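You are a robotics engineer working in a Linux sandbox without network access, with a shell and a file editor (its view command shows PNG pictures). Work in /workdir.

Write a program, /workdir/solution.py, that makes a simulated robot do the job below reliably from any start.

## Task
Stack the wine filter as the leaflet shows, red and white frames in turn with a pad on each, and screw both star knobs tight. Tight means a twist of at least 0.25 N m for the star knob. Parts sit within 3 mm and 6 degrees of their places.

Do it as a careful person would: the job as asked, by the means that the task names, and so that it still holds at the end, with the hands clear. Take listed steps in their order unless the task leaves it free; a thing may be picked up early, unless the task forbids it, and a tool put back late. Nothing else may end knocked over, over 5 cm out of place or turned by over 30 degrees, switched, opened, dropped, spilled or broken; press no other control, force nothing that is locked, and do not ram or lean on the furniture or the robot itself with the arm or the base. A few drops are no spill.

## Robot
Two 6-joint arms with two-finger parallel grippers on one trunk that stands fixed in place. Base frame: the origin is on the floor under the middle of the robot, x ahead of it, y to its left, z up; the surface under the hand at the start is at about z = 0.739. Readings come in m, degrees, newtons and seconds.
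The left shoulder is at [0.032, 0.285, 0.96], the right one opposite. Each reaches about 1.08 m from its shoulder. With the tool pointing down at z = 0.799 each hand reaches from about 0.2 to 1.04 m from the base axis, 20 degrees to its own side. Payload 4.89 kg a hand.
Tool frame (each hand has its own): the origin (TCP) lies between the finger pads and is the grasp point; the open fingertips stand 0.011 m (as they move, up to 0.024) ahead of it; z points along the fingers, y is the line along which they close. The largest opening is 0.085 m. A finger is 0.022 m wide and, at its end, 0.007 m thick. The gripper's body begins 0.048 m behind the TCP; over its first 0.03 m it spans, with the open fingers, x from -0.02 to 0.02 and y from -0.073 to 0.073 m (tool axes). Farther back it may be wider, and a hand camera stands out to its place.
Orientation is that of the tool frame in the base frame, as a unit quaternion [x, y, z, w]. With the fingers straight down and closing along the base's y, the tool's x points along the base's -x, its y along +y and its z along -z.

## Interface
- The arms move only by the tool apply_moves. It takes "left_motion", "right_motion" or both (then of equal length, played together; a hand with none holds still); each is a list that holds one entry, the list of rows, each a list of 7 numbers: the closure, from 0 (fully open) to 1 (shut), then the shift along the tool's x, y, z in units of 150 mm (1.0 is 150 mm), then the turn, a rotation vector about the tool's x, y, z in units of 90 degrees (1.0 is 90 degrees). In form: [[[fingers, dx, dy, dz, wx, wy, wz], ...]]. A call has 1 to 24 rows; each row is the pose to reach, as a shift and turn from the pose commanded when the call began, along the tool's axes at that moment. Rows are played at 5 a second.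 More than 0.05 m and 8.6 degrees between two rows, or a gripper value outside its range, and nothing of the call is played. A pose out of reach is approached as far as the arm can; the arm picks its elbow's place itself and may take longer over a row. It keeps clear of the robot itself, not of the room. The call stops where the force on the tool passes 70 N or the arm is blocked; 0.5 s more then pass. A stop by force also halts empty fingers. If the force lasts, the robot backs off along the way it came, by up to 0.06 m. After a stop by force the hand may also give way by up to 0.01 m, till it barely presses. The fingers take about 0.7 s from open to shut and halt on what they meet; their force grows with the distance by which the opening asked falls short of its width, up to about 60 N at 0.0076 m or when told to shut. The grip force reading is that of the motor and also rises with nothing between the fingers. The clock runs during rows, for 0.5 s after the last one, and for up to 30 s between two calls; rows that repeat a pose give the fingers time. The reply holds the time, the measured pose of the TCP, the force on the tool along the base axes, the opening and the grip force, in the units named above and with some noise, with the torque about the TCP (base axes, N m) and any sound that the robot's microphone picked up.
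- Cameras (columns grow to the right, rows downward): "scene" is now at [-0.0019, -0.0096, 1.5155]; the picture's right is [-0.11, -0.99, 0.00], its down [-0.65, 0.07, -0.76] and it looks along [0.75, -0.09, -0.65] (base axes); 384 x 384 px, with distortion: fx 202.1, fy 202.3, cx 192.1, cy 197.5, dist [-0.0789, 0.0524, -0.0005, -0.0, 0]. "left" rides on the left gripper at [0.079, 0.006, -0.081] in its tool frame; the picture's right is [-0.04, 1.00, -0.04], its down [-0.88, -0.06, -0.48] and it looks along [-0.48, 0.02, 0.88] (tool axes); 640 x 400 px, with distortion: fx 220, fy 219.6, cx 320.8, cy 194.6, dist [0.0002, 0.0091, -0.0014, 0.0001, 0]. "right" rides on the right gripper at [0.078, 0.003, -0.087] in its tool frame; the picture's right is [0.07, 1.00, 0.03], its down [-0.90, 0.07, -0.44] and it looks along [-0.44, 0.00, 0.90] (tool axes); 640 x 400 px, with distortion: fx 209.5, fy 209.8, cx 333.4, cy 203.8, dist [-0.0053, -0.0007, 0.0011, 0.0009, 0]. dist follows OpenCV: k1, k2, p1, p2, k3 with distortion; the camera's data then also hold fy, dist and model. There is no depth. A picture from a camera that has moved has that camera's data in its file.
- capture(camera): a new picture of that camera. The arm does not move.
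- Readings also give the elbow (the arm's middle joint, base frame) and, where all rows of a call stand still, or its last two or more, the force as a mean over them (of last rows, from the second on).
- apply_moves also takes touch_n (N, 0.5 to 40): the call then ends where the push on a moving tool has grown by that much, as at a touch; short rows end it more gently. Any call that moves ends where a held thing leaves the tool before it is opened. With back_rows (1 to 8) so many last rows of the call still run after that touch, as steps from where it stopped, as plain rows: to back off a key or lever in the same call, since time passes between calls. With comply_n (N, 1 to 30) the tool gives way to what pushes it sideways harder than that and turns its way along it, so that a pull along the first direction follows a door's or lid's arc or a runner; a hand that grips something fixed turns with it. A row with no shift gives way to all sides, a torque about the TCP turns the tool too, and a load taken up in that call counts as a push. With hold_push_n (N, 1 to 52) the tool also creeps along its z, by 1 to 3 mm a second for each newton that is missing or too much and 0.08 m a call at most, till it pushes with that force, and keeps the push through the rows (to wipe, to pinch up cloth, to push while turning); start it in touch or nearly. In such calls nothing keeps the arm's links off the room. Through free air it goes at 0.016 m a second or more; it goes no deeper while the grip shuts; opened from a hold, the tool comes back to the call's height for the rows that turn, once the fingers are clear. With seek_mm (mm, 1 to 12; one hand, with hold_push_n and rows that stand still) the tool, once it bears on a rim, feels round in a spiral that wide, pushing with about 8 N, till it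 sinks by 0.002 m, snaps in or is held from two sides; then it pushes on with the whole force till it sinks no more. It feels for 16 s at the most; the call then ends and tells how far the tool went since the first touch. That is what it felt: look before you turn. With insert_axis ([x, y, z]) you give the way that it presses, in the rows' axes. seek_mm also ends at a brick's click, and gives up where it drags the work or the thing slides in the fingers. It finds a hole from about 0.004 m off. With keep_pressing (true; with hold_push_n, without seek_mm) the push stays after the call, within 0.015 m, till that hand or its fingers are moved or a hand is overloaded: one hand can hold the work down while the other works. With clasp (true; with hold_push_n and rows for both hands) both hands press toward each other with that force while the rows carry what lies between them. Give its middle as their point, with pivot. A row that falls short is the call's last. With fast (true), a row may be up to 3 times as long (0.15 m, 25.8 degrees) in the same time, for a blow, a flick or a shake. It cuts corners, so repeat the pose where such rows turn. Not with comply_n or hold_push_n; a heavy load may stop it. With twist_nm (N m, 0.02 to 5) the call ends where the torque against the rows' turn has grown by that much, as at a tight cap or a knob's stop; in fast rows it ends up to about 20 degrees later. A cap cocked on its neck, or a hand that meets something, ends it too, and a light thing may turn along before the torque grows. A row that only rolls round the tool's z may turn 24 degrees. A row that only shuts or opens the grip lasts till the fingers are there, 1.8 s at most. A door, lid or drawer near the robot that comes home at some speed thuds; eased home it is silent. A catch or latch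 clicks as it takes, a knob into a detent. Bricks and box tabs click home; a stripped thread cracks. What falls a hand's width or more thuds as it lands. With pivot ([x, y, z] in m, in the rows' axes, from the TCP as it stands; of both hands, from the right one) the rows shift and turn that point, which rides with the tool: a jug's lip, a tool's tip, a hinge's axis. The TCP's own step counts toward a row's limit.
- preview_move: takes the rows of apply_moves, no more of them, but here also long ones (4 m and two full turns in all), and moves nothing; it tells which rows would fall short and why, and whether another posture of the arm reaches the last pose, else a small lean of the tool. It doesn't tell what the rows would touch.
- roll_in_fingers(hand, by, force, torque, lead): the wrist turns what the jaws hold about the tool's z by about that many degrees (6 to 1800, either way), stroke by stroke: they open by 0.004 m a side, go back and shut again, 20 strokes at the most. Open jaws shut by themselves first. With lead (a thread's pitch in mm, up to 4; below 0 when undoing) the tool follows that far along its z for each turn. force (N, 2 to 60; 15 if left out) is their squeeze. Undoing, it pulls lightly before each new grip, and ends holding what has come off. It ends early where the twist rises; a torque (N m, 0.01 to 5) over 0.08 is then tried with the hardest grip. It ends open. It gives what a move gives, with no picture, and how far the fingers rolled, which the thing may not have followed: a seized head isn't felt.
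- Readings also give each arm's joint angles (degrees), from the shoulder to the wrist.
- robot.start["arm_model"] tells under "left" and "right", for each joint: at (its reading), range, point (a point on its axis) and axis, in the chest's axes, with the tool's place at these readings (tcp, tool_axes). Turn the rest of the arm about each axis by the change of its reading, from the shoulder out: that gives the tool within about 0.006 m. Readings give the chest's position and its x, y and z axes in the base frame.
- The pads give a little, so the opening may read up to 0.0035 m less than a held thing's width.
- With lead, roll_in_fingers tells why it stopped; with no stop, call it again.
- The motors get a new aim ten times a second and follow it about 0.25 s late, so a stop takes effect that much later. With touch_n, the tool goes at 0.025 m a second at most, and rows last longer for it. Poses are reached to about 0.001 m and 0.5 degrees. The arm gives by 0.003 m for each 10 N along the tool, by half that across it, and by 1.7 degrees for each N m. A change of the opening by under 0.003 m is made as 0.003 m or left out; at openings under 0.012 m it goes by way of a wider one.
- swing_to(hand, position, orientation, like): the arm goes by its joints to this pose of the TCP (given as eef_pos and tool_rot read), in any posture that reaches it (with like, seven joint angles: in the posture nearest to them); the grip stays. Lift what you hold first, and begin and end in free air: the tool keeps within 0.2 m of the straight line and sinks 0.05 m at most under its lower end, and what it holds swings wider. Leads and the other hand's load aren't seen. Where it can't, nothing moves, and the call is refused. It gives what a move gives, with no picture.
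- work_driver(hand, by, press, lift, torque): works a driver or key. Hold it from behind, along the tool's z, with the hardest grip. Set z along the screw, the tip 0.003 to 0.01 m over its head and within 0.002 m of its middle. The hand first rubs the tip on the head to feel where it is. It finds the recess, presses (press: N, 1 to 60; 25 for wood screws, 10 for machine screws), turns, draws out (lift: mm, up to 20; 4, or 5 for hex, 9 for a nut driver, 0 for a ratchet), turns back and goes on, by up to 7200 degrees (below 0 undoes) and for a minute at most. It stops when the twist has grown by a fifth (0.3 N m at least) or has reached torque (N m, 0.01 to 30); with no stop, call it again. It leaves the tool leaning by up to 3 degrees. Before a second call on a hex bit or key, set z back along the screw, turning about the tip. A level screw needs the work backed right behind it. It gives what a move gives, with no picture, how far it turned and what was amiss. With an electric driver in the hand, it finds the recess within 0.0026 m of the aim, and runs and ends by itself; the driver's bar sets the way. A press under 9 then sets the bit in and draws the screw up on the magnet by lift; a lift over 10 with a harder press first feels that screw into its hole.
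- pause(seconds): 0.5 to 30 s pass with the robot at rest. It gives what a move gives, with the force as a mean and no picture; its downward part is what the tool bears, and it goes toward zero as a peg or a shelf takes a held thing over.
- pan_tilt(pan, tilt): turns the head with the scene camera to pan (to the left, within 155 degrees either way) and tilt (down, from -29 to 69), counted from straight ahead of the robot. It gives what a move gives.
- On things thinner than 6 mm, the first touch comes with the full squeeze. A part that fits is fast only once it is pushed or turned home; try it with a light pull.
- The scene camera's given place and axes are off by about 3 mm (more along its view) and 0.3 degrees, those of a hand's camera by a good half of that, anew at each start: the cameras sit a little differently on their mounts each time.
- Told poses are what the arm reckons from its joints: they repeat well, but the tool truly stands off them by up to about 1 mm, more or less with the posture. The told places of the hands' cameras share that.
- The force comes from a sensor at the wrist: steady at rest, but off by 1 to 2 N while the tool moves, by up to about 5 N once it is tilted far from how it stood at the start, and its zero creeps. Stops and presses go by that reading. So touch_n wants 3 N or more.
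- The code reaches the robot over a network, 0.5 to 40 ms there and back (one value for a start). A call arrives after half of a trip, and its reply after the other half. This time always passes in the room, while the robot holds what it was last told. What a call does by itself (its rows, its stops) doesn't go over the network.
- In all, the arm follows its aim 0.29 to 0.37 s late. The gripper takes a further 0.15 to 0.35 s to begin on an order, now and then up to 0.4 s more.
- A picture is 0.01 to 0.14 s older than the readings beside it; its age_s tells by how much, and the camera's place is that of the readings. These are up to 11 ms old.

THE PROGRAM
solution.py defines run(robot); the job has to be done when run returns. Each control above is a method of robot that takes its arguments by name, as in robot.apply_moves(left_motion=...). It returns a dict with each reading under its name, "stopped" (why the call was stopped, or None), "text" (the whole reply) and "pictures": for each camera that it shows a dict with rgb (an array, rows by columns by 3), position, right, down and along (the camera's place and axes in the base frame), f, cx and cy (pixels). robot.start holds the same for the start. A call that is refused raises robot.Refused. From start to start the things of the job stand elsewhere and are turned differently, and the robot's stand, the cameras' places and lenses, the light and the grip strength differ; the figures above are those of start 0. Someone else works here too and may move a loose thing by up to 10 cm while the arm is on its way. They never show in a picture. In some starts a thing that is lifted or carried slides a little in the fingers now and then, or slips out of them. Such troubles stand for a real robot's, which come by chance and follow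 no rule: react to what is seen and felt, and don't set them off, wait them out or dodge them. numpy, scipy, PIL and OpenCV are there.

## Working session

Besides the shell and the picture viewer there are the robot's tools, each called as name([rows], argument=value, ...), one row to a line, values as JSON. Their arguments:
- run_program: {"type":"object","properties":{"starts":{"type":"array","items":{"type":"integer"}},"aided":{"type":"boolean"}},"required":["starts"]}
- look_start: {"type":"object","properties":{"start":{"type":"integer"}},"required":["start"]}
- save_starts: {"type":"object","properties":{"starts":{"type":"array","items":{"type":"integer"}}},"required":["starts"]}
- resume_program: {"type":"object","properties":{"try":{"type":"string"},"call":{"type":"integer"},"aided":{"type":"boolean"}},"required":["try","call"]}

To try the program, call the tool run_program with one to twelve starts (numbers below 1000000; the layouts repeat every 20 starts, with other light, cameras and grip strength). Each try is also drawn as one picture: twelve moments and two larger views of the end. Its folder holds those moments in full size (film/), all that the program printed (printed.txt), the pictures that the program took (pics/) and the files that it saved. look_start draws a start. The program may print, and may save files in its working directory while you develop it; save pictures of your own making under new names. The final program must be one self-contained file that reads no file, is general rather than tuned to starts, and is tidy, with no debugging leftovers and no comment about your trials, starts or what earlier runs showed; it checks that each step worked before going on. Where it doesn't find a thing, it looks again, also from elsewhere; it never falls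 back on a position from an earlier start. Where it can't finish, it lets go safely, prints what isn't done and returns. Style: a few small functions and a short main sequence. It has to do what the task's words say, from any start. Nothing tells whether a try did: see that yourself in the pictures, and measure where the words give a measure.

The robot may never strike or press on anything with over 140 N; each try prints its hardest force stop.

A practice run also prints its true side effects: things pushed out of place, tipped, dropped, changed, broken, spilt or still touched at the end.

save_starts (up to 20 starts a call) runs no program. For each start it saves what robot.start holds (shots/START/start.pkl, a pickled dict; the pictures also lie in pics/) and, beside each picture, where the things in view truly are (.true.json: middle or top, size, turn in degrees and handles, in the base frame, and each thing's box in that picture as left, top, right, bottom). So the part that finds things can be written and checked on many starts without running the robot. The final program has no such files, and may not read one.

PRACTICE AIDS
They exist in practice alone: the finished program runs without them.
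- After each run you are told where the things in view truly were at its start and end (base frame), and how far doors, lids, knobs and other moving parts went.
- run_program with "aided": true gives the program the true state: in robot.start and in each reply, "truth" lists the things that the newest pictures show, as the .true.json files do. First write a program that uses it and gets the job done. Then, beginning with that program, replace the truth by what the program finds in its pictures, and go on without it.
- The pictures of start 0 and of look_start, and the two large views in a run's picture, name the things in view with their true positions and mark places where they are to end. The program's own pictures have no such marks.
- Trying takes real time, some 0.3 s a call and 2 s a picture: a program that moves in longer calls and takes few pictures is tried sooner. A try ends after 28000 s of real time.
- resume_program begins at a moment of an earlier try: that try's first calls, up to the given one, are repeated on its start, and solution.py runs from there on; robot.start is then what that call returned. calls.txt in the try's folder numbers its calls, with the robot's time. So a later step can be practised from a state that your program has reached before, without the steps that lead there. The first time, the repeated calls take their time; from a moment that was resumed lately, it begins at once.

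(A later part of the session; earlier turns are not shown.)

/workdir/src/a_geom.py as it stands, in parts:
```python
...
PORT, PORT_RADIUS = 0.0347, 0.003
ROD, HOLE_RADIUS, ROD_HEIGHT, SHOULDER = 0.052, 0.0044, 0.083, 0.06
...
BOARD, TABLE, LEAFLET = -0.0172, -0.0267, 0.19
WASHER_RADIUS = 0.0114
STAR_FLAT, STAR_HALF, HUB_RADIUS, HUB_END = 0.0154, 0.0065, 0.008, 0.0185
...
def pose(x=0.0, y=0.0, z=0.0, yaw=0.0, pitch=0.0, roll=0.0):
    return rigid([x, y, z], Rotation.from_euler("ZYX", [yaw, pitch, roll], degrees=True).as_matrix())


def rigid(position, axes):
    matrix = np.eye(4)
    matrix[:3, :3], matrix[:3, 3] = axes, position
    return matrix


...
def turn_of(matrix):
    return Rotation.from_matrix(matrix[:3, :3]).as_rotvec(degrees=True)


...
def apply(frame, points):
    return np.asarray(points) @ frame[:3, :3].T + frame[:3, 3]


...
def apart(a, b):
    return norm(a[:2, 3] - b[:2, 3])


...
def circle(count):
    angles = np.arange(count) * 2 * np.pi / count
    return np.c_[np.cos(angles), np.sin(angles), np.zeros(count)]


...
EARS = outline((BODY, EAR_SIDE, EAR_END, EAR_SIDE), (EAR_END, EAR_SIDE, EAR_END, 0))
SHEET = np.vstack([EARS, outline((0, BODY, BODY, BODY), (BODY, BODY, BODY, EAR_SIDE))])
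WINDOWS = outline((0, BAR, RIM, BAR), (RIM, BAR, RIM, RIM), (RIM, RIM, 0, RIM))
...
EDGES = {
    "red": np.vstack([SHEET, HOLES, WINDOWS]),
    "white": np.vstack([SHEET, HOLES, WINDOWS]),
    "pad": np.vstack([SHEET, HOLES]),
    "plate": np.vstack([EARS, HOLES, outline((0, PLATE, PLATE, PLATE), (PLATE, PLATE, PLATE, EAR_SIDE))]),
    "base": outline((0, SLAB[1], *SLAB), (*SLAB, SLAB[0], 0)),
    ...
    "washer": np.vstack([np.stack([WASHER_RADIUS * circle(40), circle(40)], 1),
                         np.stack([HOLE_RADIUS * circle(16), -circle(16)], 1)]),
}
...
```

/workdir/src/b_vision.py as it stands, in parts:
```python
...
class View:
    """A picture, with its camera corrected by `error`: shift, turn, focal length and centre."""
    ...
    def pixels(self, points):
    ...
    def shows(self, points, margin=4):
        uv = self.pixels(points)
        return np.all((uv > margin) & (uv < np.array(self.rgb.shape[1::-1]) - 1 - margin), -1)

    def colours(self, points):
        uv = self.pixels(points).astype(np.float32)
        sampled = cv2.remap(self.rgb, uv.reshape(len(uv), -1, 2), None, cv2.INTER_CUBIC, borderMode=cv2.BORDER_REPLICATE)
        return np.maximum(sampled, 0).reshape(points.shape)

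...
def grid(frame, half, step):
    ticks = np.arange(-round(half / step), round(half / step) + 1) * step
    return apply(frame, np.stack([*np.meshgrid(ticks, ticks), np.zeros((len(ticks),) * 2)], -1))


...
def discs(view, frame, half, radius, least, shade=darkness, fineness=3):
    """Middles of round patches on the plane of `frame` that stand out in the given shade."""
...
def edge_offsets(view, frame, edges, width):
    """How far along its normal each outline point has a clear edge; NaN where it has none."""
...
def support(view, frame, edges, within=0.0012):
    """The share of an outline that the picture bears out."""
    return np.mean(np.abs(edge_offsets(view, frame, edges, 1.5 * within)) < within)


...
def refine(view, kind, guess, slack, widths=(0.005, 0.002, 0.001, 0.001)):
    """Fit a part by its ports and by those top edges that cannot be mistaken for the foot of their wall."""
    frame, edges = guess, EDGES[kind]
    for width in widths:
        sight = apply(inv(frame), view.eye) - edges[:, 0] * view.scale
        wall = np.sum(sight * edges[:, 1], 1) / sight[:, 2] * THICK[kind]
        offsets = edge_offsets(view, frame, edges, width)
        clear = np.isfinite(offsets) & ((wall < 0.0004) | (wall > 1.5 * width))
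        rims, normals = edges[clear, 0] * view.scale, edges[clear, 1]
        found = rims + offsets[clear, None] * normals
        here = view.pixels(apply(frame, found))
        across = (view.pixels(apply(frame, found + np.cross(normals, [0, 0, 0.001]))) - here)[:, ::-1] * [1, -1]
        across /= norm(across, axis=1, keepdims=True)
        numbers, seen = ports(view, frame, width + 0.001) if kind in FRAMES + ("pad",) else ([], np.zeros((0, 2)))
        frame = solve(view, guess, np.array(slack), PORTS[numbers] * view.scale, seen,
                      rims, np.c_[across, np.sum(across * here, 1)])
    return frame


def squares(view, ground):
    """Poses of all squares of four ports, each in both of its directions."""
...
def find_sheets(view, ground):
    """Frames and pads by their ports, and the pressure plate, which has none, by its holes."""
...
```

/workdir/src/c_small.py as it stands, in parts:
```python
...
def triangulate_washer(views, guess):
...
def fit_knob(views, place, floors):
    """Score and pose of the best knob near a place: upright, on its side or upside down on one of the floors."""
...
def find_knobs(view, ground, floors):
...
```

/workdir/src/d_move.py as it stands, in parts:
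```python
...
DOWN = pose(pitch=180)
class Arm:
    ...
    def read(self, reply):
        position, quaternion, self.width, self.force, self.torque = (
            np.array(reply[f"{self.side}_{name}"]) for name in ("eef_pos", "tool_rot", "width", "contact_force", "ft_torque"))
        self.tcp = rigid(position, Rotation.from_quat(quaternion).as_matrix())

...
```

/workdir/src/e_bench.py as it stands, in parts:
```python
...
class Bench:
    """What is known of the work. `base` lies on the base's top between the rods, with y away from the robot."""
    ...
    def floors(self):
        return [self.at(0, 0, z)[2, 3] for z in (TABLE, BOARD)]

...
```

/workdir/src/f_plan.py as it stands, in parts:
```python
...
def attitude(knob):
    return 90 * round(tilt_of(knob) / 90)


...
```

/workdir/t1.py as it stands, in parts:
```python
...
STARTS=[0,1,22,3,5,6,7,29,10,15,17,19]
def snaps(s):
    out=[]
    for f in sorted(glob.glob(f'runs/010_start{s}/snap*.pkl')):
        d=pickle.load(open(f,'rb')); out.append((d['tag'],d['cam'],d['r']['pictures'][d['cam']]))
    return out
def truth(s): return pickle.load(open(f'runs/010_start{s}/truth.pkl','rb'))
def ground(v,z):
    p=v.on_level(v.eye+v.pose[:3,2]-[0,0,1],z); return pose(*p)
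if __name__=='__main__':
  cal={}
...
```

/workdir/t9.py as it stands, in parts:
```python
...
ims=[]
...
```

View /workdir/runs/011_start2/film.png

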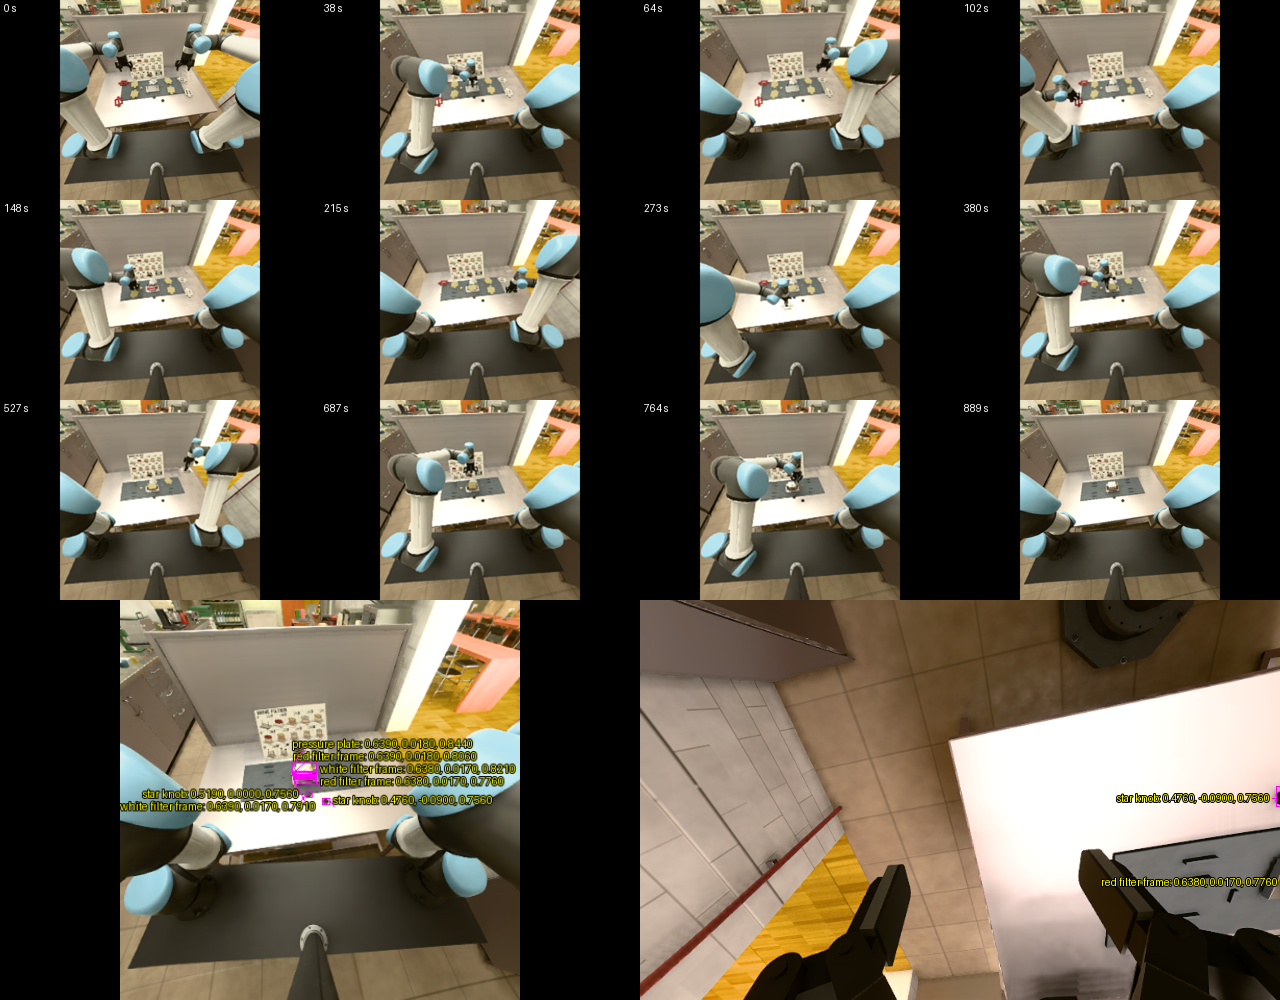

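```bash
cd /workdir; cat > dv.py <<'EOF'
# dev helpers: load views saved by dev.py
import glob, pickle, sys
for f in sorted(glob.glob('/workdir/src/*.py')): exec(open(f).read())
np.set_printoptions(suppress=True, linewidth=200, precision=2)
def load(run, n):
    d = pickle.load(open(f'/workdir/runs/{run}/v{n:03d}.pkl', 'rb'))
    p = dict(d['p']); p['rgb'] = cv2.imdecode(p['rgb'], 1)
    d['view'] = View(p, d['err'], d['scale'])
    return d
def six(m): return None if m is None else np.r_[m[:3, 3] * 1000, turn_of(m)].round(2)
def crop(d, point=None, half=70, zoom=3, marks=()):
    v = d['view']; im = np.uint8(v.rgb)
    if point is None:
        return cv2.resize(im, None, fx=zoom, fy=zoom, interpolation=cv2.INTER_CUBIC)
    c = np.round(v.pixels(np.asarray(point)))
    im = cv2.getRectSubPix(im, (2 * half + 1, 2 * half + 1), tuple(map(float, c)))
    im = cv2.resize(im, None, fx=zoom, fy=zoom, interpolation=cv2.INTER_CUBIC)
    for pts, col in marks:
        for u in v.pixels(np.asarray(pts)):
            cv2.circle(im, tuple(np.int32(np.round(((u - c + half + 0.5) * zoom - 0.5) * 8))), 8, col, -1, cv2.LINE_AA, 3)
    return im
def sheet(ims, cols, out='m.png', labels=None):
    h = max(i.shape[0] for i in ims); w = max(i.shape[1] for i in ims)
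    rows = -(-len(ims) // cols); big = np.zeros((rows * h, cols * w, 3), np.uint8)
    for k, i in enumerate(ims):
        i = i.copy()
        if labels: cv2.putText(i, str(labels[k]), (4, 16), 0, 0.55, (0, 0, 0), 3); cv2.putText(i, str(labels[k]), (4, 16), 0, 0.55, (255, 255, 0), 1)
        big[k // cols * h:k // cols * h + i.shape[0], k % cols * w:k % cols * w + i.shape[1]] = i
    cv2.imwrite('/workdir/' + out, big[..., ::-1])
if __name__ == '__main__':
    # dv.py run mode(full|base|tip) cols zoom n n n
    run, mode, cols, zoom = sys.argv[1], sys.argv[2], int(sys.argv[3]), float(sys.argv[4])
    ns = [int(a) for a in sys.argv[5:]]; ims = []
    for n in ns:
        d = load(run, n)
        ims.append(crop(d, None if mode == 'full' else apply(d['base'], [0, 0, 0.05]) if mode == 'base' else apply(d['tcp'], [0, 0, 0.02]), 110 if mode == 'base' else 60, zoom))
    sheet(ims, cols, labels=ns)
EOF
python3 dv.py 011_start2 base 4 1.5 120 124 125 126 130 131 135 136
```

```text
(no output)
```

View /workdir/m.png

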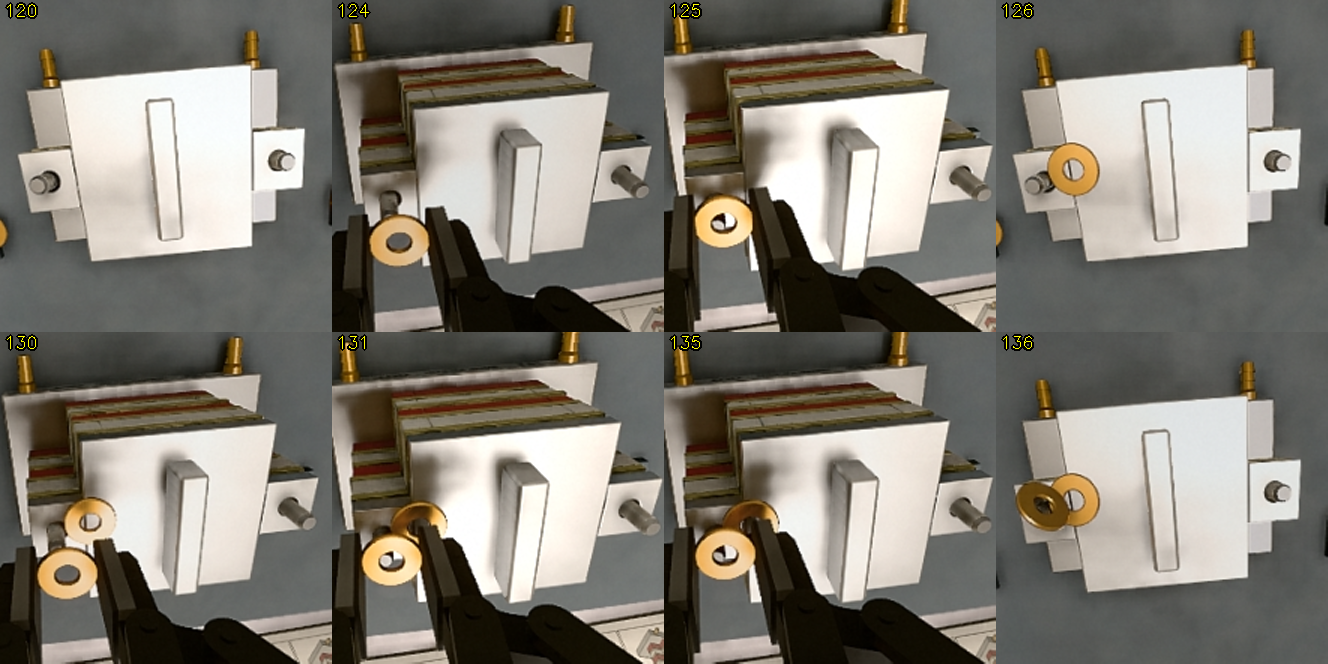

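```bash
cd /workdir; cut -c1-200 runs/011_start10/printed.txt | grep -v "see_held\|thread_on'\]  " | head -90
```

```text
   6.4  find_base v0 [642.68 -12.04 787.6   -0.    -0.   -93.58]
  39.8     . r ['calibrate'] TOUCH [ 0.2 -0.1 11.4] lag [ 0.2 -0.1  0.1] [-0.1  0.3  0.1] F [-0.   0.1  0.9] w 0.0
  43.3     . r ['calibrate'] TOUCH [-0.1 -0.1 11.5] lag [-0.1 -0.1  0. ] [-0.1  0.3  0.1] F [-0.5  0.3  0.9] w 0.0
  48.7   see_base  sup 0.60
  48.7  calibrate v8 right [642.16 -14.89 775.6   -0.    -0.   -93.54] scale 1.0444 [ 1.18  0.4  -0.3   0.17  0.31 -0.06 -0.03 -0.69  0.34] [-0.78 -0.76  0.48  0.03  0.05  0.02  0.04 -0.14  0.01] bias
  50.9  read_leaflet v9 ('red', 'white', 'red', 'white')
  96.6  survey v21 ['knob', 'knob', 'pad', 'pad', 'pad', 'pad', 'plate', 'red', 'red', 'washer', 'washer', 'white'] bare 10
  96.6  add> ===== 0 red cpu 15
 100.0   examine v22 red [ 352.6 -111.6   -5.8    0.2    0.1   68.2] -> [ 352.7 -112.1   -5.9    0.3   -0.2   68.2]
 100.0   plan right cost 1 tip [ 0.  0. -9.] lean 0 place None
 106.9      . r ['pick']  [ 352.6 -112.1    8.5] lag [-0.1  0.   0.4] [ 0.1 -0.1 -0.2] F [-0.2  0.2  0.4] w 0.0273
 109.0   pick 0.014 [-0. -0. -0.]
 130.2      . r ['lower']  [ 0.6  0.2 26.9] lag [-0.2  0.7  0.6] [-0.1 -0.  -0. ] F [-0.4 -0.3 -0.2] w 0.014
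 137.4     see_base [2.58 0.39 0.46] sup 0.69
 137.4    see_fitted v25 [-2.16 -0.84 -0.27  0.17 -0.11 -0.42]
 137.4  add> ===== 1 pad cpu 19
 139.8   examine v26 pad [207.6 -48.6  -4.6  -0.2   0.4 -57.2] -> [207.8 -48.4  -4.4  -0.1  -0.  -57.3]
 139.8   plan right cost 1 tip [-58.   0.  -6.] lean 0 place None
 147.1      . r ['pick']  [175.7   1.   12.3] lag [-0.5  0.2  0.3] [ 0.1 -0.1 -0.2] F [-0.1  0.4  0.4] w 0.0406
 149.2   pick 0.0277 [ 0. -0. -0.]
 159.4      . r ['thread_on'] TOUCH [ 58.4   0.8 108.7] lag [-0.4  0.3 -0.1] [-0.1 -0.1  0.2] F [-0.2  0.6  1.3] w 0.0277
 164.4      . r ['thread_on'] TOUCH [ 58.4   1.2 108.8] lag [-0.   0.2  0.1] [-0.  -0.1  0.3] F [0.1 0.1 0.6] w 0.0277
 169.6      . r ['thread_on'] TOUCH [ 59.6   0.5 108.4] lag [ 0.3  0.3 -0.1] [-0.1 -0.1  0.3] F [-0.   0.4  0.7] w 0.0277
 175.0      . r ['thread_on'] TOUCH [ 57.3  -0.4 107.4] lag [-0.8 -0.3 -0. ] [-0.1 -0.   0.2] F [-0.6  0.2 -0.1] w 0.0277
 180.5      . r ['thread_on'] TOUCH [ 58.4   2.  108.6] lag [-0.6  0.4  0.1] [-0.1 -0.1  0.2] F [-0.   0.2  0.5] w 0.0277
 186.0      . r ['thread_on'] TOUCH [ 59.1  -0.6 108.5] lag [-0. -0. -0.] [-0.  -0.1  0.3] F [-0.3  0.4  0.5] w 0.0277
 191.6      . r ['thread_on'] TOUCH [ 57.1   0.7 108.1] lag [-0.1 -0.3 -0.1] [-0.1 -0.   0.3] F [-0.4  0.4  1. ] w 0.0277
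 197.2      . r ['thread_on'] TOUCH [ 60.2   0.8 108.5] lag [-0.1 -0.2  0. ] [-0.1 -0.1  0.2] F [-0.1  0.4  0.4] w 0.0277
 202.7      . r ['thread_on'] TOUCH [ 58.2  -0.8 108.7] lag [ 0.   0.2 -0. ] [-0.1 -0.2  0.2] F [0.2 0.5 0.7] w 0.0277
 208.1      . r ['thread_on'] TOUCH [ 57.8   2.1 108.5] lag [-0.4  0.2  0.1] [-0.2 -0.2  0.2] F [-0.8 -0.1  0.9] w 0.0277
 213.6      . r ['thread_on'] TOUCH [ 61.   -0.4 108.6] lag [ 0.6 -0.2 -0.1] [-0.1 -0.1  0.2] F [-0.3  0.2  1. ] w 0.0277
 229.4      . r ['lower'] TOUCH [57.1  0.2 39.4] lag [ 0.3  0.3 -0.1] [-0.1 -0.1  0.3] F [-0.3 -0.2  0.9] w 0.0277
 232.1      . r ['lower'] TOUCH [56.7  0.2 39.4] lag [-0.1  0.1  0. ] [ 0.1 -0.2  0.3] F [ 2.6 -0.4  2.7] w 0.0277
 233.1      . r ['lower'] TOUCH [56.6  0.2 39.4] lag [-0.1 -0.   0.2] [-0.1 -0.3  0.3] F [ 1.5 -3.   4.2] w 0.0277
 234.2      . r ['lower'] TOUCH [56.6  0.4 39.4] lag [-0.1 -0.   0.3] [ 0.  -0.1  0.4] F [-0.1 -1.9  3.9] w 0.0277
 241.5       . r ['see_fitted']  [ -2.9  70.8 147.8] lag [-0.9  1.2 -2.2] [-0.3 -0.1 -0. ] F [-0.2  0.1  0.3] w 0.085
 241.5     see_base [ 0.31 -0.54 -0.45] sup 0.60
 241.5    see_fitted v51 [-2.42  0.63 -0.36  0.22 -0.23  0.09]
 241.5  add> ===== 2 white cpu 42
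 249.7   examine v52 white [-356.6  125.9   -6.6    0.     0.   -90.8] -> [-356.7  126.    -6.6   -0.1    0.1   89.2]
 249.7   plan left cost 80 tip [ 0.  0. -9.] lean 0 place [ -82.9 -209.8  -16.     0.     0.    -0. ]
 255.6      . l ['pick']  [-356.1  125.7    8.1] lag [ 0.6 -0.4  0.7] [ 0.2 -0.2 -0.1] F [0.7 1.  0.6] w 0.0265
 257.6   pick 0.014 [-0. -0. -0.]
 267.7      . l ['put_down'] TOUCH [ -83.3 -210.2   -1. ] lag [-0.3 -0.3  0. ] [ 0.1  0.1 -0. ] F [ 0.4 -0.1  2.7] w 0.014
 279.5   examine v53 white [ -82.9 -209.8  -16.     0.     0.    -0. ] -> [ -83.  -210.9  -15.3    0.     0.9  179.9]
 279.5   plan right cost 2 tip [ 0.  0. -9.] lean 1 place None
 288.5      . r ['pick']  [ -83.  -210.2   -1.5] lag [-0.   0.5 -0.2] [-0.   0.1 -0.2] F [-0.4  0.4  0.9] w 0.0265
 290.8   pick 0.014 [ 0.  0. -0.]
 299.1      . r ['thread_on'] TOUCH [ -0.1  -0.2 113.5] lag [ 0.  -0.1 -0. ] [ 0.1 -0.2 -0.3] F [0.1 0.3 1.1] w 0.014
 304.8      . r ['thread_on'] TOUCH [ -0.1   1.1 113.5] lag [ 0.2  0.7 -0.1] [ 0.  -0.1 -0.2] F [-0.3  0.2  1.2] w 0.014
 310.6      . r ['thread_on'] TOUCH [  0.9   0.  113.6] lag [0.1 0.3 0.1] [ 0.  -0.  -0.2] F [ 0.2 -0.3  2.1] w 0.014
 316.6      . r ['thread_on'] TOUCH [ -0.3  -0.8 113.5] lag [0.6 0.2 0.1] [ 0.   0.  -0.3] F [0.1 0.4 0.6] w 0.014
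 322.6      . r ['thread_on'] TOUCH [  0.2   1.3 113.6] lag [ 0.3  0.6 -0.1] [ 0.  -0.  -0.3] F [0.3 0.  1.4] w 0.014
 328.5      . r ['thread_on'] TOUCH [  0.8  -1.  113.6] lag [-0.2  0.4 -0. ] [ 0.   0.1 -0.3] F [0.5 0.3 1.6] w 0.014
 334.6      . r ['thread_on'] TOUCH [ -2.    1.  112.4] lag [-0.5  0.9 -0. ] [ 0.   0.1 -0.3] F [-0.7  0.4 -0.3] w 0.014
 340.2      . r ['thread_on'] TOUCH [  1.6   1.  113.7] lag [ 0.2  0.5 -0. ] [ 0.2  0.2 -0.3] F [-0.2  0.5  0.7] w 0.014
 346.1      . r ['thread_on'] TOUCH [ -0.4  -1.2 113.4] lag [ 0.2  0.6 -0.1] [ 0.1  0.2 -0.3] F [-0.   0.7  1.3] w 0.014
 351.9      . r ['thread_on'] TOUCH [ -1.    1.9 113.6] lag [-0.3  0.5  0.1] [ 0.   0.3 -0.3] F [-0.1  0.2  1.4] w 0.014
 357.7      . r ['thread_on'] TOUCH [  2.2  -0.7 113.6] lag [ 0.5  0.5 -0.1] [ 0.2  0.3 -0.3] F [-0.1  0.4  0.9] w 0.014
 363.7      . r ['thread_on'] TOUCH [ -2.   -0.4 112.2] lag [-0.6  0.5  0.1] [ 0.   0.1 -0.1] F [-0.5  1.  -0.3] w 0.014
 369.8      . r ['thread_on'] TOUCH [  1.5   1.7 113.5] lag [0.2 0.2 0. ] [ 0.   0.2 -0.2] F [-0.   0.2  0.8] w 0.014
 375.6      . r ['thread_on'] TOUCH [  0.8  -2.3 113.9] lag [ 0.2  0.5 -0. ] [ 0.   0.2 -0.2] F [0.4 0.1 1.9] w 0.014
 386.0      . r ['lower'] TOUCH [-2.2  1.5 90.1] lag [-0.3  0.8 -0.1] [0.1 0.4 0.1] F [-0.6 -1.7  3.3] w 0.014
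 388.3      . r ['lower'] TOUCH [-2.1  1.3 90. ] lag [-0.2  0.   0.1] [ 0.1 -0.   0.1] F [-0.1 -0.5  1.6] w 0.014
 391.1      . r ['lower'] TOUCH [-2.   1.2 89.2] lag [ 0.1 -0.  -0.2] [ 0.  -0.1  0.1] F [-0.4  0.5 -0.1] w 0.014
 397.5      . r ['lower']  [-2.4  0.5 42.4] lag [-0.6 -0.2  0.5] [ 0.  -0.1  0.1] F [-0.3  0.5  0.3] w 0.014
 404.8     see_base [-3.06  0.48  0.18] sup 0.62
 404.8    see_fitted v84 [ 0.92  0.02 -0.28  0.02 -0.11 -0.09]
 404.8  add> ===== 3 pad cpu 75
 407.2   examine v85 pad [-215.2  -48.3   -5.2    0.3   -0.2  -94. ] -> [-215.   -47.8   -4.6   -0.2   -0.3  -93.9]
 407.2   plan right cost 2 tip [-58.   0.  -6.] lean 0 place None
 413.8      . r ['pick']  [-211.3   10.1   11.9] lag [-0.2 -0.6  0.3] [-0.1 -0.1  0.1] F [0.  1.1 0.9] w 0.0402
 416.5   pick 0.0277 [0. 0. 0.]
 434.4      . r ['lower']  [57.8  0.2 50.8] lag [-0.7 -0.  -0. ] [-0.1  0.1 -0.2] F [-0.1  0.6  0.4] w 0.0277
 441.5     see_base [-0.01  0.65  0.5 ] sup 0.56
 441.5    see_fitted v88 [-0.25 -0.23 -0.39 -0.43  0.24 -0.79]
 441.5  add> ===== 4 red cpu 78
 448.8   examine v89 red [-383.4  -76.    -7.5   -7.1   -8.4   81.4] -> [-383.5  -76.1   -7.4    9.    -7.5  -98.2]
 448.8   plan left cost 81 tip [ 0.  0. -9.] lean 10 place [ -82.3 -210.   -16.     0.     0.   179.3]
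 455.2      . l ['pick']  [-386.3  -75.6    6.9] lag [-0.3  0.5  0.5] [ 0.1 -0.1 -0.1] F [0.1 0.6 0.7] w 0.0265
 457.5   pick 0.014 [-0. -0. -0.]
 467.2      . l ['put_down'] TOUCH [ -83.1 -210.1   -2.3] lag [-0.8 -0.1  0. ] [-0.2 -0.1  0.1] F [0.7 0.8 0.8] w 0.014
 478.9   examine v90 red [ -82.3 -210.   -16.     0.     0.   179.3] -> [ -83.8 -210.5  -15.4    0.6   -0.3  179.4]
 478.9   plan right cost 2 tip [ 0.  0. -9.] lean 0 place None
 487.2      . r ['pick']  [ -84.1 -210.    -1.2] lag [-0.4  0.5  0.2] [-0.2  0.1  0. ] F [-0.1  0.5  0.4] w 0.0265
 489.3   pick 0.014 [-0.  0. -0.]
 506.6      . r ['lower']  [-0.2 -1.1 58.1] lag [-0.2 -0.5  0.1] [-0.1 -0.1  0.2] F [-0.   0.4  0.1] w 0.014
 513.9     see_base [ 0.   -1.04 -0.58] sup 0.58
 513.9    see_fitted v93 [ 0.19  0.21 -0.6  -0.04 -0.18  0.95]
 513.9  add> ===== 5 pad cpu 82
```

```bash
cd /workdir; cat > t12.py <<'EOF'
from dv import *
ims=[];lab=[]
P=np.array([0.818,-0.371,0.75])
for n in range(10,23):
    d=load('011_start10',n); v=d['view']
    P[2]=d['base'][2,3]-0.012
    if v.shows(P,30):
        g=pose(P[0],P[1],d['base'][2,3]-0.0075)
        sp=discs(v,g,0.08,PORT_RADIUS,0.7)
        print(n,len(sp),[six(f[0]) for f in squares(v,g)if apart(f[0],g)<0.05], [(t.kind) for t in find_sheets(v,g)])
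        for both in squares(v,g):
            if apart(both[0],g)<0.05: print([(round(support(v,f,EARS),2),round(support(v,f,SHEET),2),round(support(v,f,WINDOWS),2)) for f in both])
        ims.append(crop(d,P,80,2.5,[(sp,(0,255,0))] if len(sp) else [])); lab.append(n)
sheet(ims,3,labels=lab)
EOF
python3 t12.py
```

```text
14 6 [array([ 818.37, -371.54,  767.16,    8.8 ,    2.06,  145.82])] ['white', 'pad']
[(np.float64(0.95), np.float64(0.98), np.float64(0.96)), (np.float64(0.0), np.float64(0.55), np.float64(0.54))]
15 6 [] ['pad']
16 3 [] []
17 2 [] []
18 5 [] []
19 7 [] []
20 9 [array([ 818.71, -372.03,  767.25,   -6.66,    4.27, -123.84])] ['pad', 'white']
[(np.float64(0.05), np.float64(0.55), np.float64(0.58)), (np.float64(0.95), np.float64(0.97), np.float64(0.92))]
21 8 [array([ 818.23, -371.71,  767.55,    8.92,    1.86,  145.88])] ['white', 'pad']
[(np.float64(1.0), np.float64(0.95), np.float64(0.98)), (np.float64(0.0), np.float64(0.62), np.float64(0.65))]
22 7 [array([ 817.83, -371.57,  767.92,    3.68,    6.19,   55.96])] ['white']
[(np.float64(0.02), np.float64(0.47), np.float64(0.42)), (np.float64(0.68), np.float64(0.77), np.float64(0.73))]
```

View /workdir/m.png

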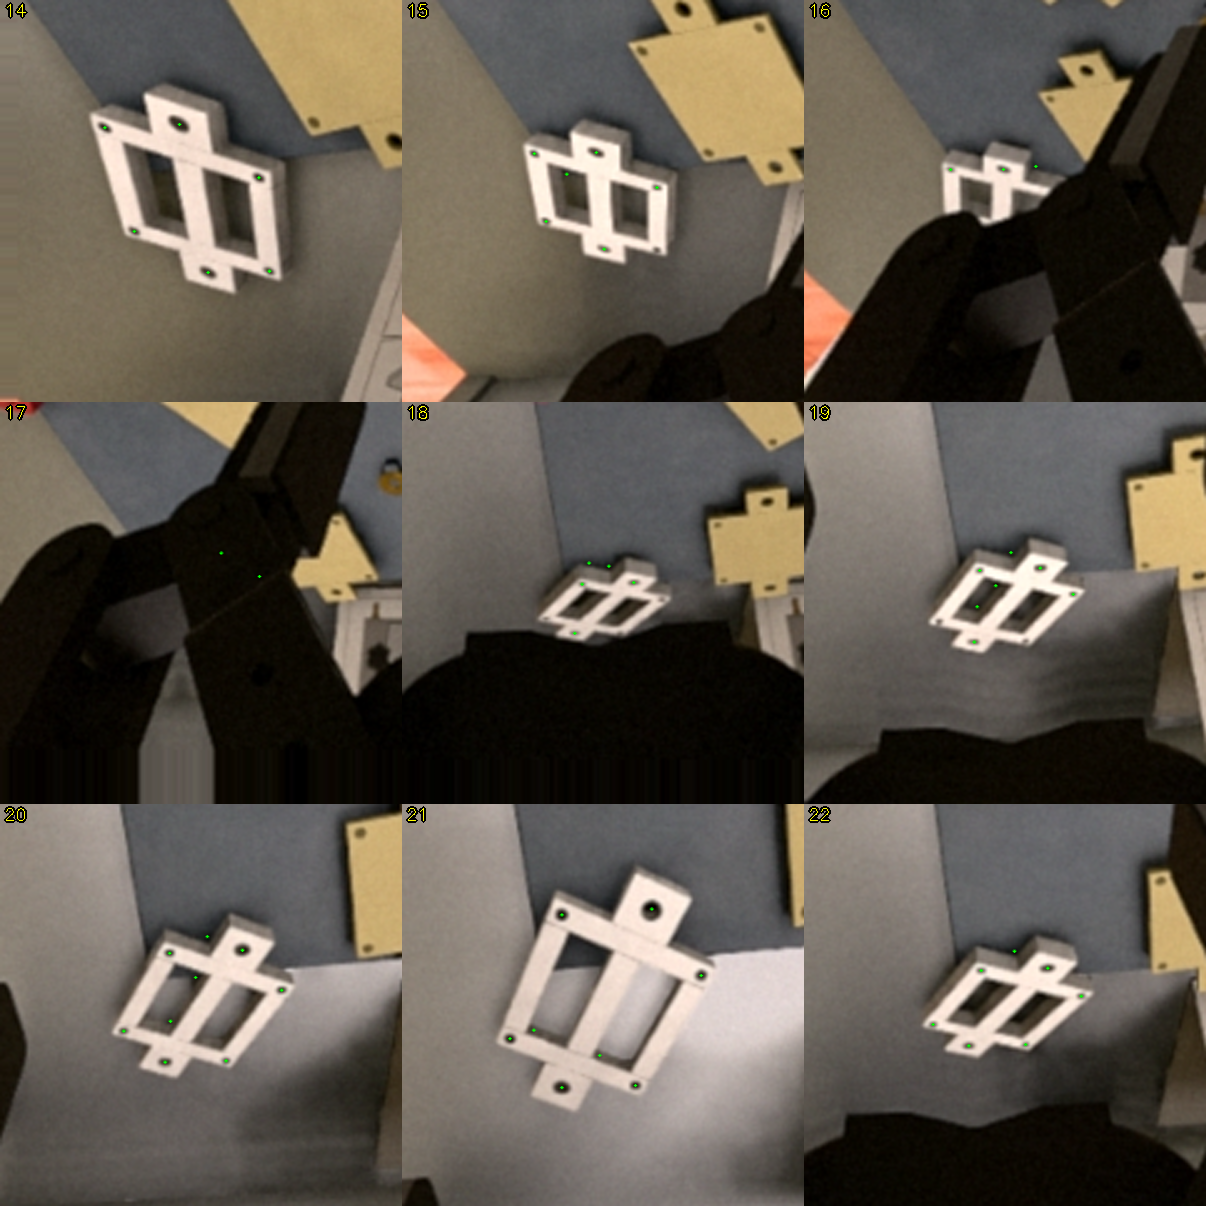

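```bash
cd /workdir
cat > t13.py <<'EOF'
from dv import *
ims=[];lab=[]
for run,ns in (('011_start2',list(range(137,149))),):
  for n in ns:
    d=load(run,n); v=d['view']
    b=Bench.__new__(Bench); b.base=d['base']; b.scale=d['scale']
    g=b.ground(v,-0.0075)
    for t in find_knobs(v,g,b.floors()):
        s,_=fit_knob([v],t.pose[:3,3],b.floors())
        rel=six(inv(b.base)@t.pose)[:3]
        if rel[1]<190 and not(abs(rel[0])<85 and -80<rel[1]<55):
            ims.append(crop(d,t.pose[:3,3],30,2.5)); lab.append('%d %.2f %d'%(n,s,attitude(t.pose))); print(n,rel,round(s,2))
sheet(ims,8,labels=lab)
EOF
python3 t13.py; cat t1.py t5.py; grep -h -i "roll\|stroke" runs/00*/printed.txt | cut -c1-300 | head
```

```text
138 [ 650.01 -179.55   -1.8 ] 0.34
140 [653.99   8.56  -1.8 ] 0.35
142 [  89.33 -160.21   -1.8 ] 0.45
142 [   7.16 -120.73   -8.19] 0.66
143 [  92.46 -172.53  -20.17] 0.7
143 [   6.87 -120.75   -8.19] 0.53
import glob
exec(''.join(open(f).read() for f in sorted(glob.glob('src/*.py'))))
np.set_printoptions(suppress=True,linewidth=200)
import pickle,glob,time,sys
STARTS=[0,1,22,3,5,6,7,29,10,15,17,19]
def snaps(s):
    out=[]
    for f in sorted(glob.glob(f'runs/010_start{s}/snap*.pkl')):
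        d=pickle.load(open(f,'rb')); out.append((d['tag'],d['cam'],d['r']['pictures'][d['cam']]))
    return out
def truth(s): return pickle.load(open(f'runs/010_start{s}/truth.pkl','rb'))
def ground(v,z):
    p=v.on_level(v.eye+v.pose[:3,2]-[0,0,1],z); return pose(*p)
if __name__=='__main__':
  cal={}
  for s in STARTS:
    S=snaps(s); T=truth(s); B=[t for t in T if t['name']=='filter base'][0]; P=[t for t in T if t['name']=='filter pad'][0]
    c=[]
    for tag,h,p in S[:2]:
        v=View(p,np.zeros(9),1.0)
        for both in squares(v,ground(v,0.767)):
            c+=[(round(support(v,f,EDGES['base'],0.002),2),f) for f in both]
    c.sort(key=lambda a:-a[0]); f=c[0][1]; base=pose(*f[:3,3],yaw_of(f[:3,0])%180-180)
    main=S[4][1]; touch=pickle.load(open(f'runs/010_start{s}/touch.pkl','rb'))[2]-0.0235
    obs=[]
    for tag,h,p in S[:9]:
        if tag=='cal' or h!=main:
            v=View(p,np.zeros(9),1.0)
            for f,g in squares(v,base):
                if apart(f,base)<0.03:
                    f=min((f@pose(yaw=a) for a in (0,90,180,270)),key=lambda f:norm(turn_of(inv(f)@base)))
                    obs.append((v,int(h!=main),*ports(v,f,0.002)))
    sl=np.array([.003]*3+[.2]*3+[.003,1,1])
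    def mis(x):
        fr=at_height(base,touch)@pose(*x[:2]*.01,0,x[2]); r=[x[4:]]
        for v,k,n,uv in obs:
            v.correct(x[4+9*k:13+9*k]*sl); r.append((v.pixels(apply(fr,PORTS[n]*(1+.01*x[3])))-uv).ravel()/0.2)
        return np.concatenate(r)
    r=least_squares(mis,np.zeros(22)); x=r.x; fr=at_height(base,touch)@pose(*x[:2]*.01,0,x[2]); sc=1+.01*x[3]
    ts=(sum(B['size'])+sum(P['size'][:2]))/(0.152+0.115+0.101+0.128+0.081)
    print(s,[float(a) for a,_ in c[:4]],[len(o[2])*(1-2*o[1]) for o in obs],'rms %.2f'%(r.fun[18:].std()*.2),'scale %.4f true %.4f'%(sc,ts),np.round(x[4:13]*sl*([1e3]*3+[1]*3+[100,1,1]),1),np.round(apply(inv(fr),B['centre'])*1000/sc,1),np.round((np.array(B['foot_top_z'])-touch)*1000/sc,1))
    cal[s]=(fr,sc,{main:x[4:13]*sl,('left' if main=='right' else 'right'):x[13:]*sl})
  pickle.dump(cal,open('cal.pkl','wb'))
from t2 import *
for s in STARTS:
    base,sc,err=cal[s]; K=[t for t in truth(s) if t['name']=='star knob']; W=[t for t in truth(s) if t['name']=='washer']
    hk=[[],[]]; hw=[[],[]]; bad=[]; badw=[]; t0=time.time(); V=[]; fl=base[2,3]+sc*np.array([TABLE,BOARD]); vis=[0,0]
    for i,(tag,h,p) in enumerate(snaps(s)):
        v=View(p,err[h],sc)
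        if tag=='leaflet': fc=first_colour(v,base@pose(y=0.2,z=TABLE,roll=63)); continue
        g=ground(v,base[2,3]-0.0075); V.append(v)
        for j,t in enumerate(K): c=np.array(t['centre']); vis[j]+=int(25<v.pixels(c)[0]<615 and 25<v.pixels(c)[1]<190 and np.abs(apply(inv(g),c)).max()<FIELD)
        for th in find_knobs(v,g,fl):
            d=[norm((t['centre']-th.pose[:3,3])[:2]) for t in K]; j=int(np.argmin(d)); rel=apply(inv(base),th.pose[:3,3])
            if d[j]<0.025: hk[j].append(i)
            elif rel[1]<0.19: bad.append((i,np.round(rel[:2],2).tolist()))
        for th in find_washers(v,g):
            d=[norm((t['centre']-th.pose[:3,3])[:2]) for t in W]; j=int(np.argmin(d)); rel=apply(inv(base),th.pose[:3,3])
            if d[j]<0.025: hw[j].append(d[j]*1000)
            elif rel[1]<0.19: badw.append((i,np.round(rel[:2],2).tolist()))
    print(s,fc,'%.2fs'%((time.time()-t0)/17),'knob',[len(set(h)) for h in hk],'of',vis,'bad',bad,'washer',[(len(h),round(float(max(h+[0])),1)) for h in hw],badw)
126.0 None ['fingers rolled: 720.0', 'strokes: 6']
    [0.6308, 0.0678, 0.8814] F [0.0, -0.2, 0.4] T [0.02, 0.0, -0.01] w 0.0452 0.1 [('fingers rolled', 720.0), ('strokes', 6)]
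183.6 None ['fingers rolled: 720.0', 'strokes: 6']
    [0.631, 0.0679, 0.8799] F [0.0, 0.6, 0.2] T [-0.1, 0.0, -0.01] w 0.0452 0.0 [('fingers rolled', 720.0), ('strokes', 6)]
240.7 None ['fingers rolled: 720.0', 'strokes: 6']
    [0.6311, 0.0681, 0.8781] F [-0.2, 0.3, 0.4] T [-0.07, -0.02, -0.01] w 0.0452 0.2 [('fingers rolled', 720.0), ('strokes', 6)]
```

View /workdir/m.png

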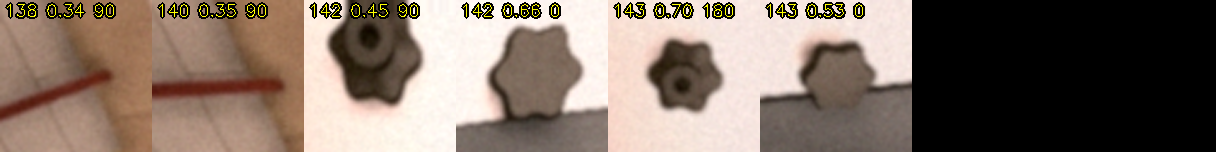

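```bash
cd /workdir; sed -i 's/(wall > 1.5 \* width))/(wall > 0.002 + 1.2 * width))/' src/b_vision.py; cat > t14.py <<'EOF'
from t1 import *
cal=pickle.load(open('cal.pkl','rb'))
for s in STARTS:
    base,sc,err=cal[s]; W=[t for t in truth(s) if t['name']=='washer']; B=[t for t in truth(s) if t['name']=='filter base'][0]
    V=[View(p,err[h],sc) for tag,h,p in snaps(s) if tag in('cal',)]
    out=[]
    for w in W:
        g=rigid(np.array(w['centre']),base[:3,:3])
        t=triangulate_washer(V,g)
        if t: out.append((np.round(apply(inv(base),t.pose[:3,3])[2]*1000/sc,1),np.round((t.pose[:3,3]-w['centre'])*1000,1)))
    print(s,out)
import dv
for n in (124,125,130,131,132,133,134,135):
    d=dv.load('011_start2',n); v=d['view']
    g=d['tcp']@pose(z=0.0174)@DOWN
    f=refine(v,'washer',g,[.003,.003,0,0,0,0]); f2=refine(v,'washer',g,[.003,.003,.003,0,0,0])
    print(n,dv.six(inv(d['tcp'])@f)[:3],round(support(v,f,EDGES['washer'],.0007),2),dv.six(inv(d['base'])@f)[:3],dv.six(inv(d['tcp'])@f2)[:3],round(support(v,f2,EDGES['washer'],.0007),2))
EOF
python3 t14.py
```

```text
0 [(np.float64(-8.6), array([-0.1, -0.1,  0.1])), (np.float64(-8.6), array([-0.5,  0.4,  0.1]))]
1 [(np.float64(-8.0), array([0.6, 0.6, 1.3])), (np.float64(-7.9), array([ 0.3, -0.3,  1.5]))]
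22 [(np.float64(-8.0), array([-0.3,  0.2,  0.7])), (np.float64(-7.7), array([0.2, 0.6, 1. ]))]
3 [(np.float64(-8.0), array([-0.5,  0.4,  0.8])), (np.float64(-8.3), array([-0.9,  0.1,  0.5]))]
5 [(np.float64(-8.3), array([ 0.8, -0.4,  1. ])), (np.float64(-7.6), array([ 0.7, -0.3,  1.8]))]
6 [(np.float64(-7.2), array([-1.2,  0.3,  0.3])), (np.float64(-7.2), array([-0.3,  0.6,  0.3]))]
7 [(np.float64(-8.2), array([-0.3, -0.2,  0.5])), (np.float64(-8.2), array([0.9, 1.1, 0.5]))]
29 [(np.float64(-8.0), array([-0.4,  0.5,  1.4])), (np.float64(-8.1), array([-0.6,  1.3,  1.3]))]
10 [(np.float64(-8.4), array([ 1.2, -1.1, -0.3])), (np.float64(-7.6), array([-0.6, -0.9,  0.6]))]
15 [(np.float64(-7.6), array([-0.9,  0.1,  0.3])), (np.float64(-7.8), array([-0.6,  0. ,  0.1]))]
17 [(np.float64(-7.9), array([ 0.2, -0.3,  0.6])), (np.float64(-8.3), array([-0.3,  0.7,  0.1]))]
19 [(np.float64(-7.9), array([1.3, 0.4, 1.2])), (np.float64(-7.8), array([ 0.5, -0.2,  1.4]))]
124 [ 0.28 -0.07 17.4 ] 0.73 [52.3   0.04 97.6 ] [-1.98 -0.11 19.94] 0.89
125 [ 0.06 -0.38 17.4 ] 0.77 [52.36 -3.18 86.2 ] [-5.62  0.21 23.46] 0.88
130 [ 0.02 -0.28 17.4 ] 0.75 [51.86  0.21 98.  ] [-2.05 -0.17 19.66] 0.89
131 [ 0.04  0.03 17.4 ] 0.73 [52.   -1.66 86.11] [-4.27 -0.05 21.9 ] 0.98
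132 [-0.24 -0.43 17.4 ] 0.77 [52.04 -1.63 92.51] [-2.33 -0.41 19.74] 0.89
133 [ 0.04 -0.7  17.4 ] 0.79 [53.14 -3.06 86.09] [-4.02 -0.24 21.76] 0.98
134 [ 0.1  -0.36 17.4 ] 0.82 [52.8  -3.09 94.  ] [-2.92 -0.2  20.69] 0.95
135 [-0.37 -0.5  17.4 ] 0.84 [51.6  -2.59 86.1 ] [-3.46 -0.14 20.77] 0.98
```

```bash
cd /workdir; cat > t15.py <<'EOF'
from dv import *
ims=[]
for n in (124,130,131,135):
    d=load('011_start2',n); v=d['view']
    g=d['tcp']@pose(z=0.0174)@DOWN
    f=refine(v,'washer',g,[.003,.003,0,0,0,0])
    o=edge_offsets(v,f,EDGES['washer'],0.001)*1000
    print(n,o[:40:2].round(1),o[40::2].round(1))
    im=np.uint8(np.clip(v.colours(grid(f,0.018,0.00012)),0,255)).copy()
    for r in (WASHER_RADIUS,HOLE_RADIUS):
        for p in circle(24)*r: cv2.circle(im,tuple(np.int32(np.round(p[:2]/0.00012+150))),1,(0,0,255),-1)
    ims.append(im)
sheet(ims,4)
EOF
python3 t15.py
```

```text
124 [-0.  -0.  -0.1  0.9 -0.4 -0.9 -0.8  0.   0.4  0.6 -0.6 -0.8  0.6 -0.7 -0.7 -0.8 -0.3 -0.1 -0.   0.1] [-1.  -0.6 -0.3  0.1  0.2 -0.  -0.6 -0.8]
130 [ 0.2  0.  -0.1 -0.1 -0.4 -0.6 -0.7  0.1  0.4  0.6 -0.7 -0.8  0.6 -0.8 -0.7 -0.5 -0.3 -0.3 -0.1  0. ] [-0.8 -0.7 -0.3  0.1  0.  -0.1 -0.5 -0.8]
131 [ 0.2 -0.1 -0.2  nan -0.6 -0.8 -1.  -0.   0.2 -0.8 -0.6 -0.8 -0.8  0.5 -0.5 -0.3 -0.2 -0.1  0.   0.1] [-0.7 -0.5 -0.2  0.6  0.1 -0.3  0.1 -0.9]
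135 [ 0.1  0.1  0.1  0.2 -0.1 -0.2 -0.4 -0.4 -0.4 -0.4 -0.2 -0.7 -1.   0.2 -0.9 -0.9 -0.7 -0.5 -0.3 -0. ] [-0.6 -0.8  0.3  0.1  0.   0.  -0.3 -0.4]
```

View /workdir/m.png

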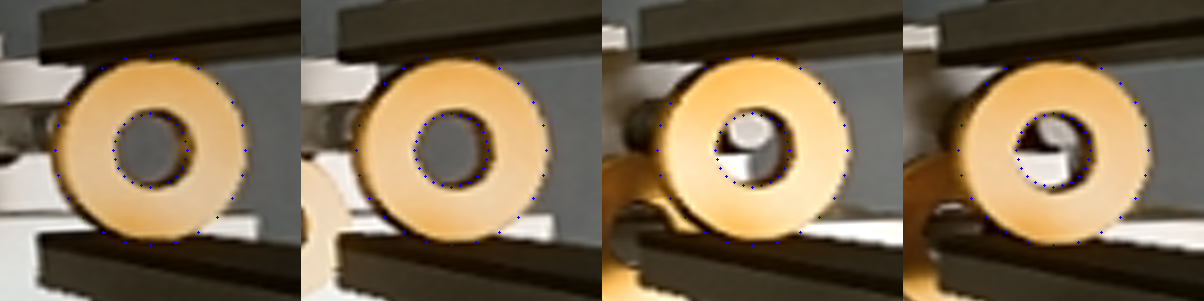

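```bash
cd /workdir; sed -i 's/^WASHER_RADIUS = 0.0114/WASHER_RADIUS, WASHER_BORE = 0.011, 0.0046/; s/np.stack(\[HOLE_RADIUS \* circle(16), -circle(16)\], 1)\]),/np.stack([WASHER_BORE * circle(16), -circle(16)], 1)]),/' src/a_geom.py; python3 t14.py
```

```text
0 [(np.float64(-8.2), array([-0. , -0. ,  0.5])), (np.float64(-7.8), array([-0.6,  0.4,  0.9]))]
1 [(np.float64(-7.7), array([0.7, 0.7, 1.7])), (np.float64(-7.5), array([ 0.4, -0.4,  1.8]))]
22 [(np.float64(-7.6), array([-0.3,  0.3,  1.1])), (np.float64(-7.3), array([0.3, 0.5, 1.4]))]
3 [(np.float64(-7.6), array([-0.5,  0.5,  1.2])), (np.float64(-7.9), array([-0.6,  0. ,  0.9]))]
5 [(np.float64(-8.0), array([ 0.9, -0.3,  1.4])), (np.float64(-7.2), array([ 0.7, -0.5,  2.1]))]
6 [(np.float64(-6.8), array([-1.1,  0.4,  0.7])), (np.float64(-6.8), array([-0.2,  0.6,  0.7]))]
7 [(np.float64(-7.9), array([-0.3, -0.1,  0.8])), (np.float64(-7.8), array([1. , 1. , 0.9]))]
29 [(np.float64(-7.6), array([-0.3,  0.6,  1.8])), (np.float64(-7.8), array([-0.6,  1.1,  1.6]))]
10 [(np.float64(-8.0), array([ 1.3, -1. ,  0.1])), (np.float64(-7.3), array([-0.4, -1.1,  0.9]))]
15 [(np.float64(-7.2), array([-0.9, -0. ,  0.6])), (np.float64(-7.4), array([-0.5,  0.1,  0.5]))]
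17 [(np.float64(-7.4), array([ 0.2, -0.2,  1. ])), (np.float64(-7.9), array([-0.1,  0.6,  0.5]))]
19 [(np.float64(-7.6), array([1.3, 0.5, 1.6])), (np.float64(-7.5), array([ 0.6, -0.3,  1.6]))]
124 [-0.09 -0.17 17.4 ] 1.0 [52.4   0.41 97.6 ] [-0.65 -0.15 18.01] 1.0
125 [-0.24 -0.07 17.4 ] 0.96 [52.05 -2.88 86.2 ] [-1.37 -0.01 18.61] 1.0
130 [-0.4  -0.27 17.4 ] 0.98 [51.85  0.63 98.  ] [-0.49 -0.27 17.49] 1.0
131 [-0.42 -0.13 17.4 ] 1.0 [52.16 -1.2  86.12] [-1.24 -0.12 18.28] 1.0
132 [-0.63 -0.47 17.4 ] 1.0 [52.08 -1.25 92.52] [-0.7  -0.47 17.48] 1.0
133 [-0.31 -0.39 17.4 ] 0.98 [52.83 -2.72 86.1 ] [-0.93 -0.36 18.06] 0.98
134 [-0.33 -0.29 17.4 ] 1.0 [52.73 -2.66 94.  ] [-0.9  -0.27 18.02] 1.0
135 [-0.75 -0.23 17.4 ] 1.0 [51.33 -2.21 86.09] [-0.96 -0.22 17.63] 1.0
```

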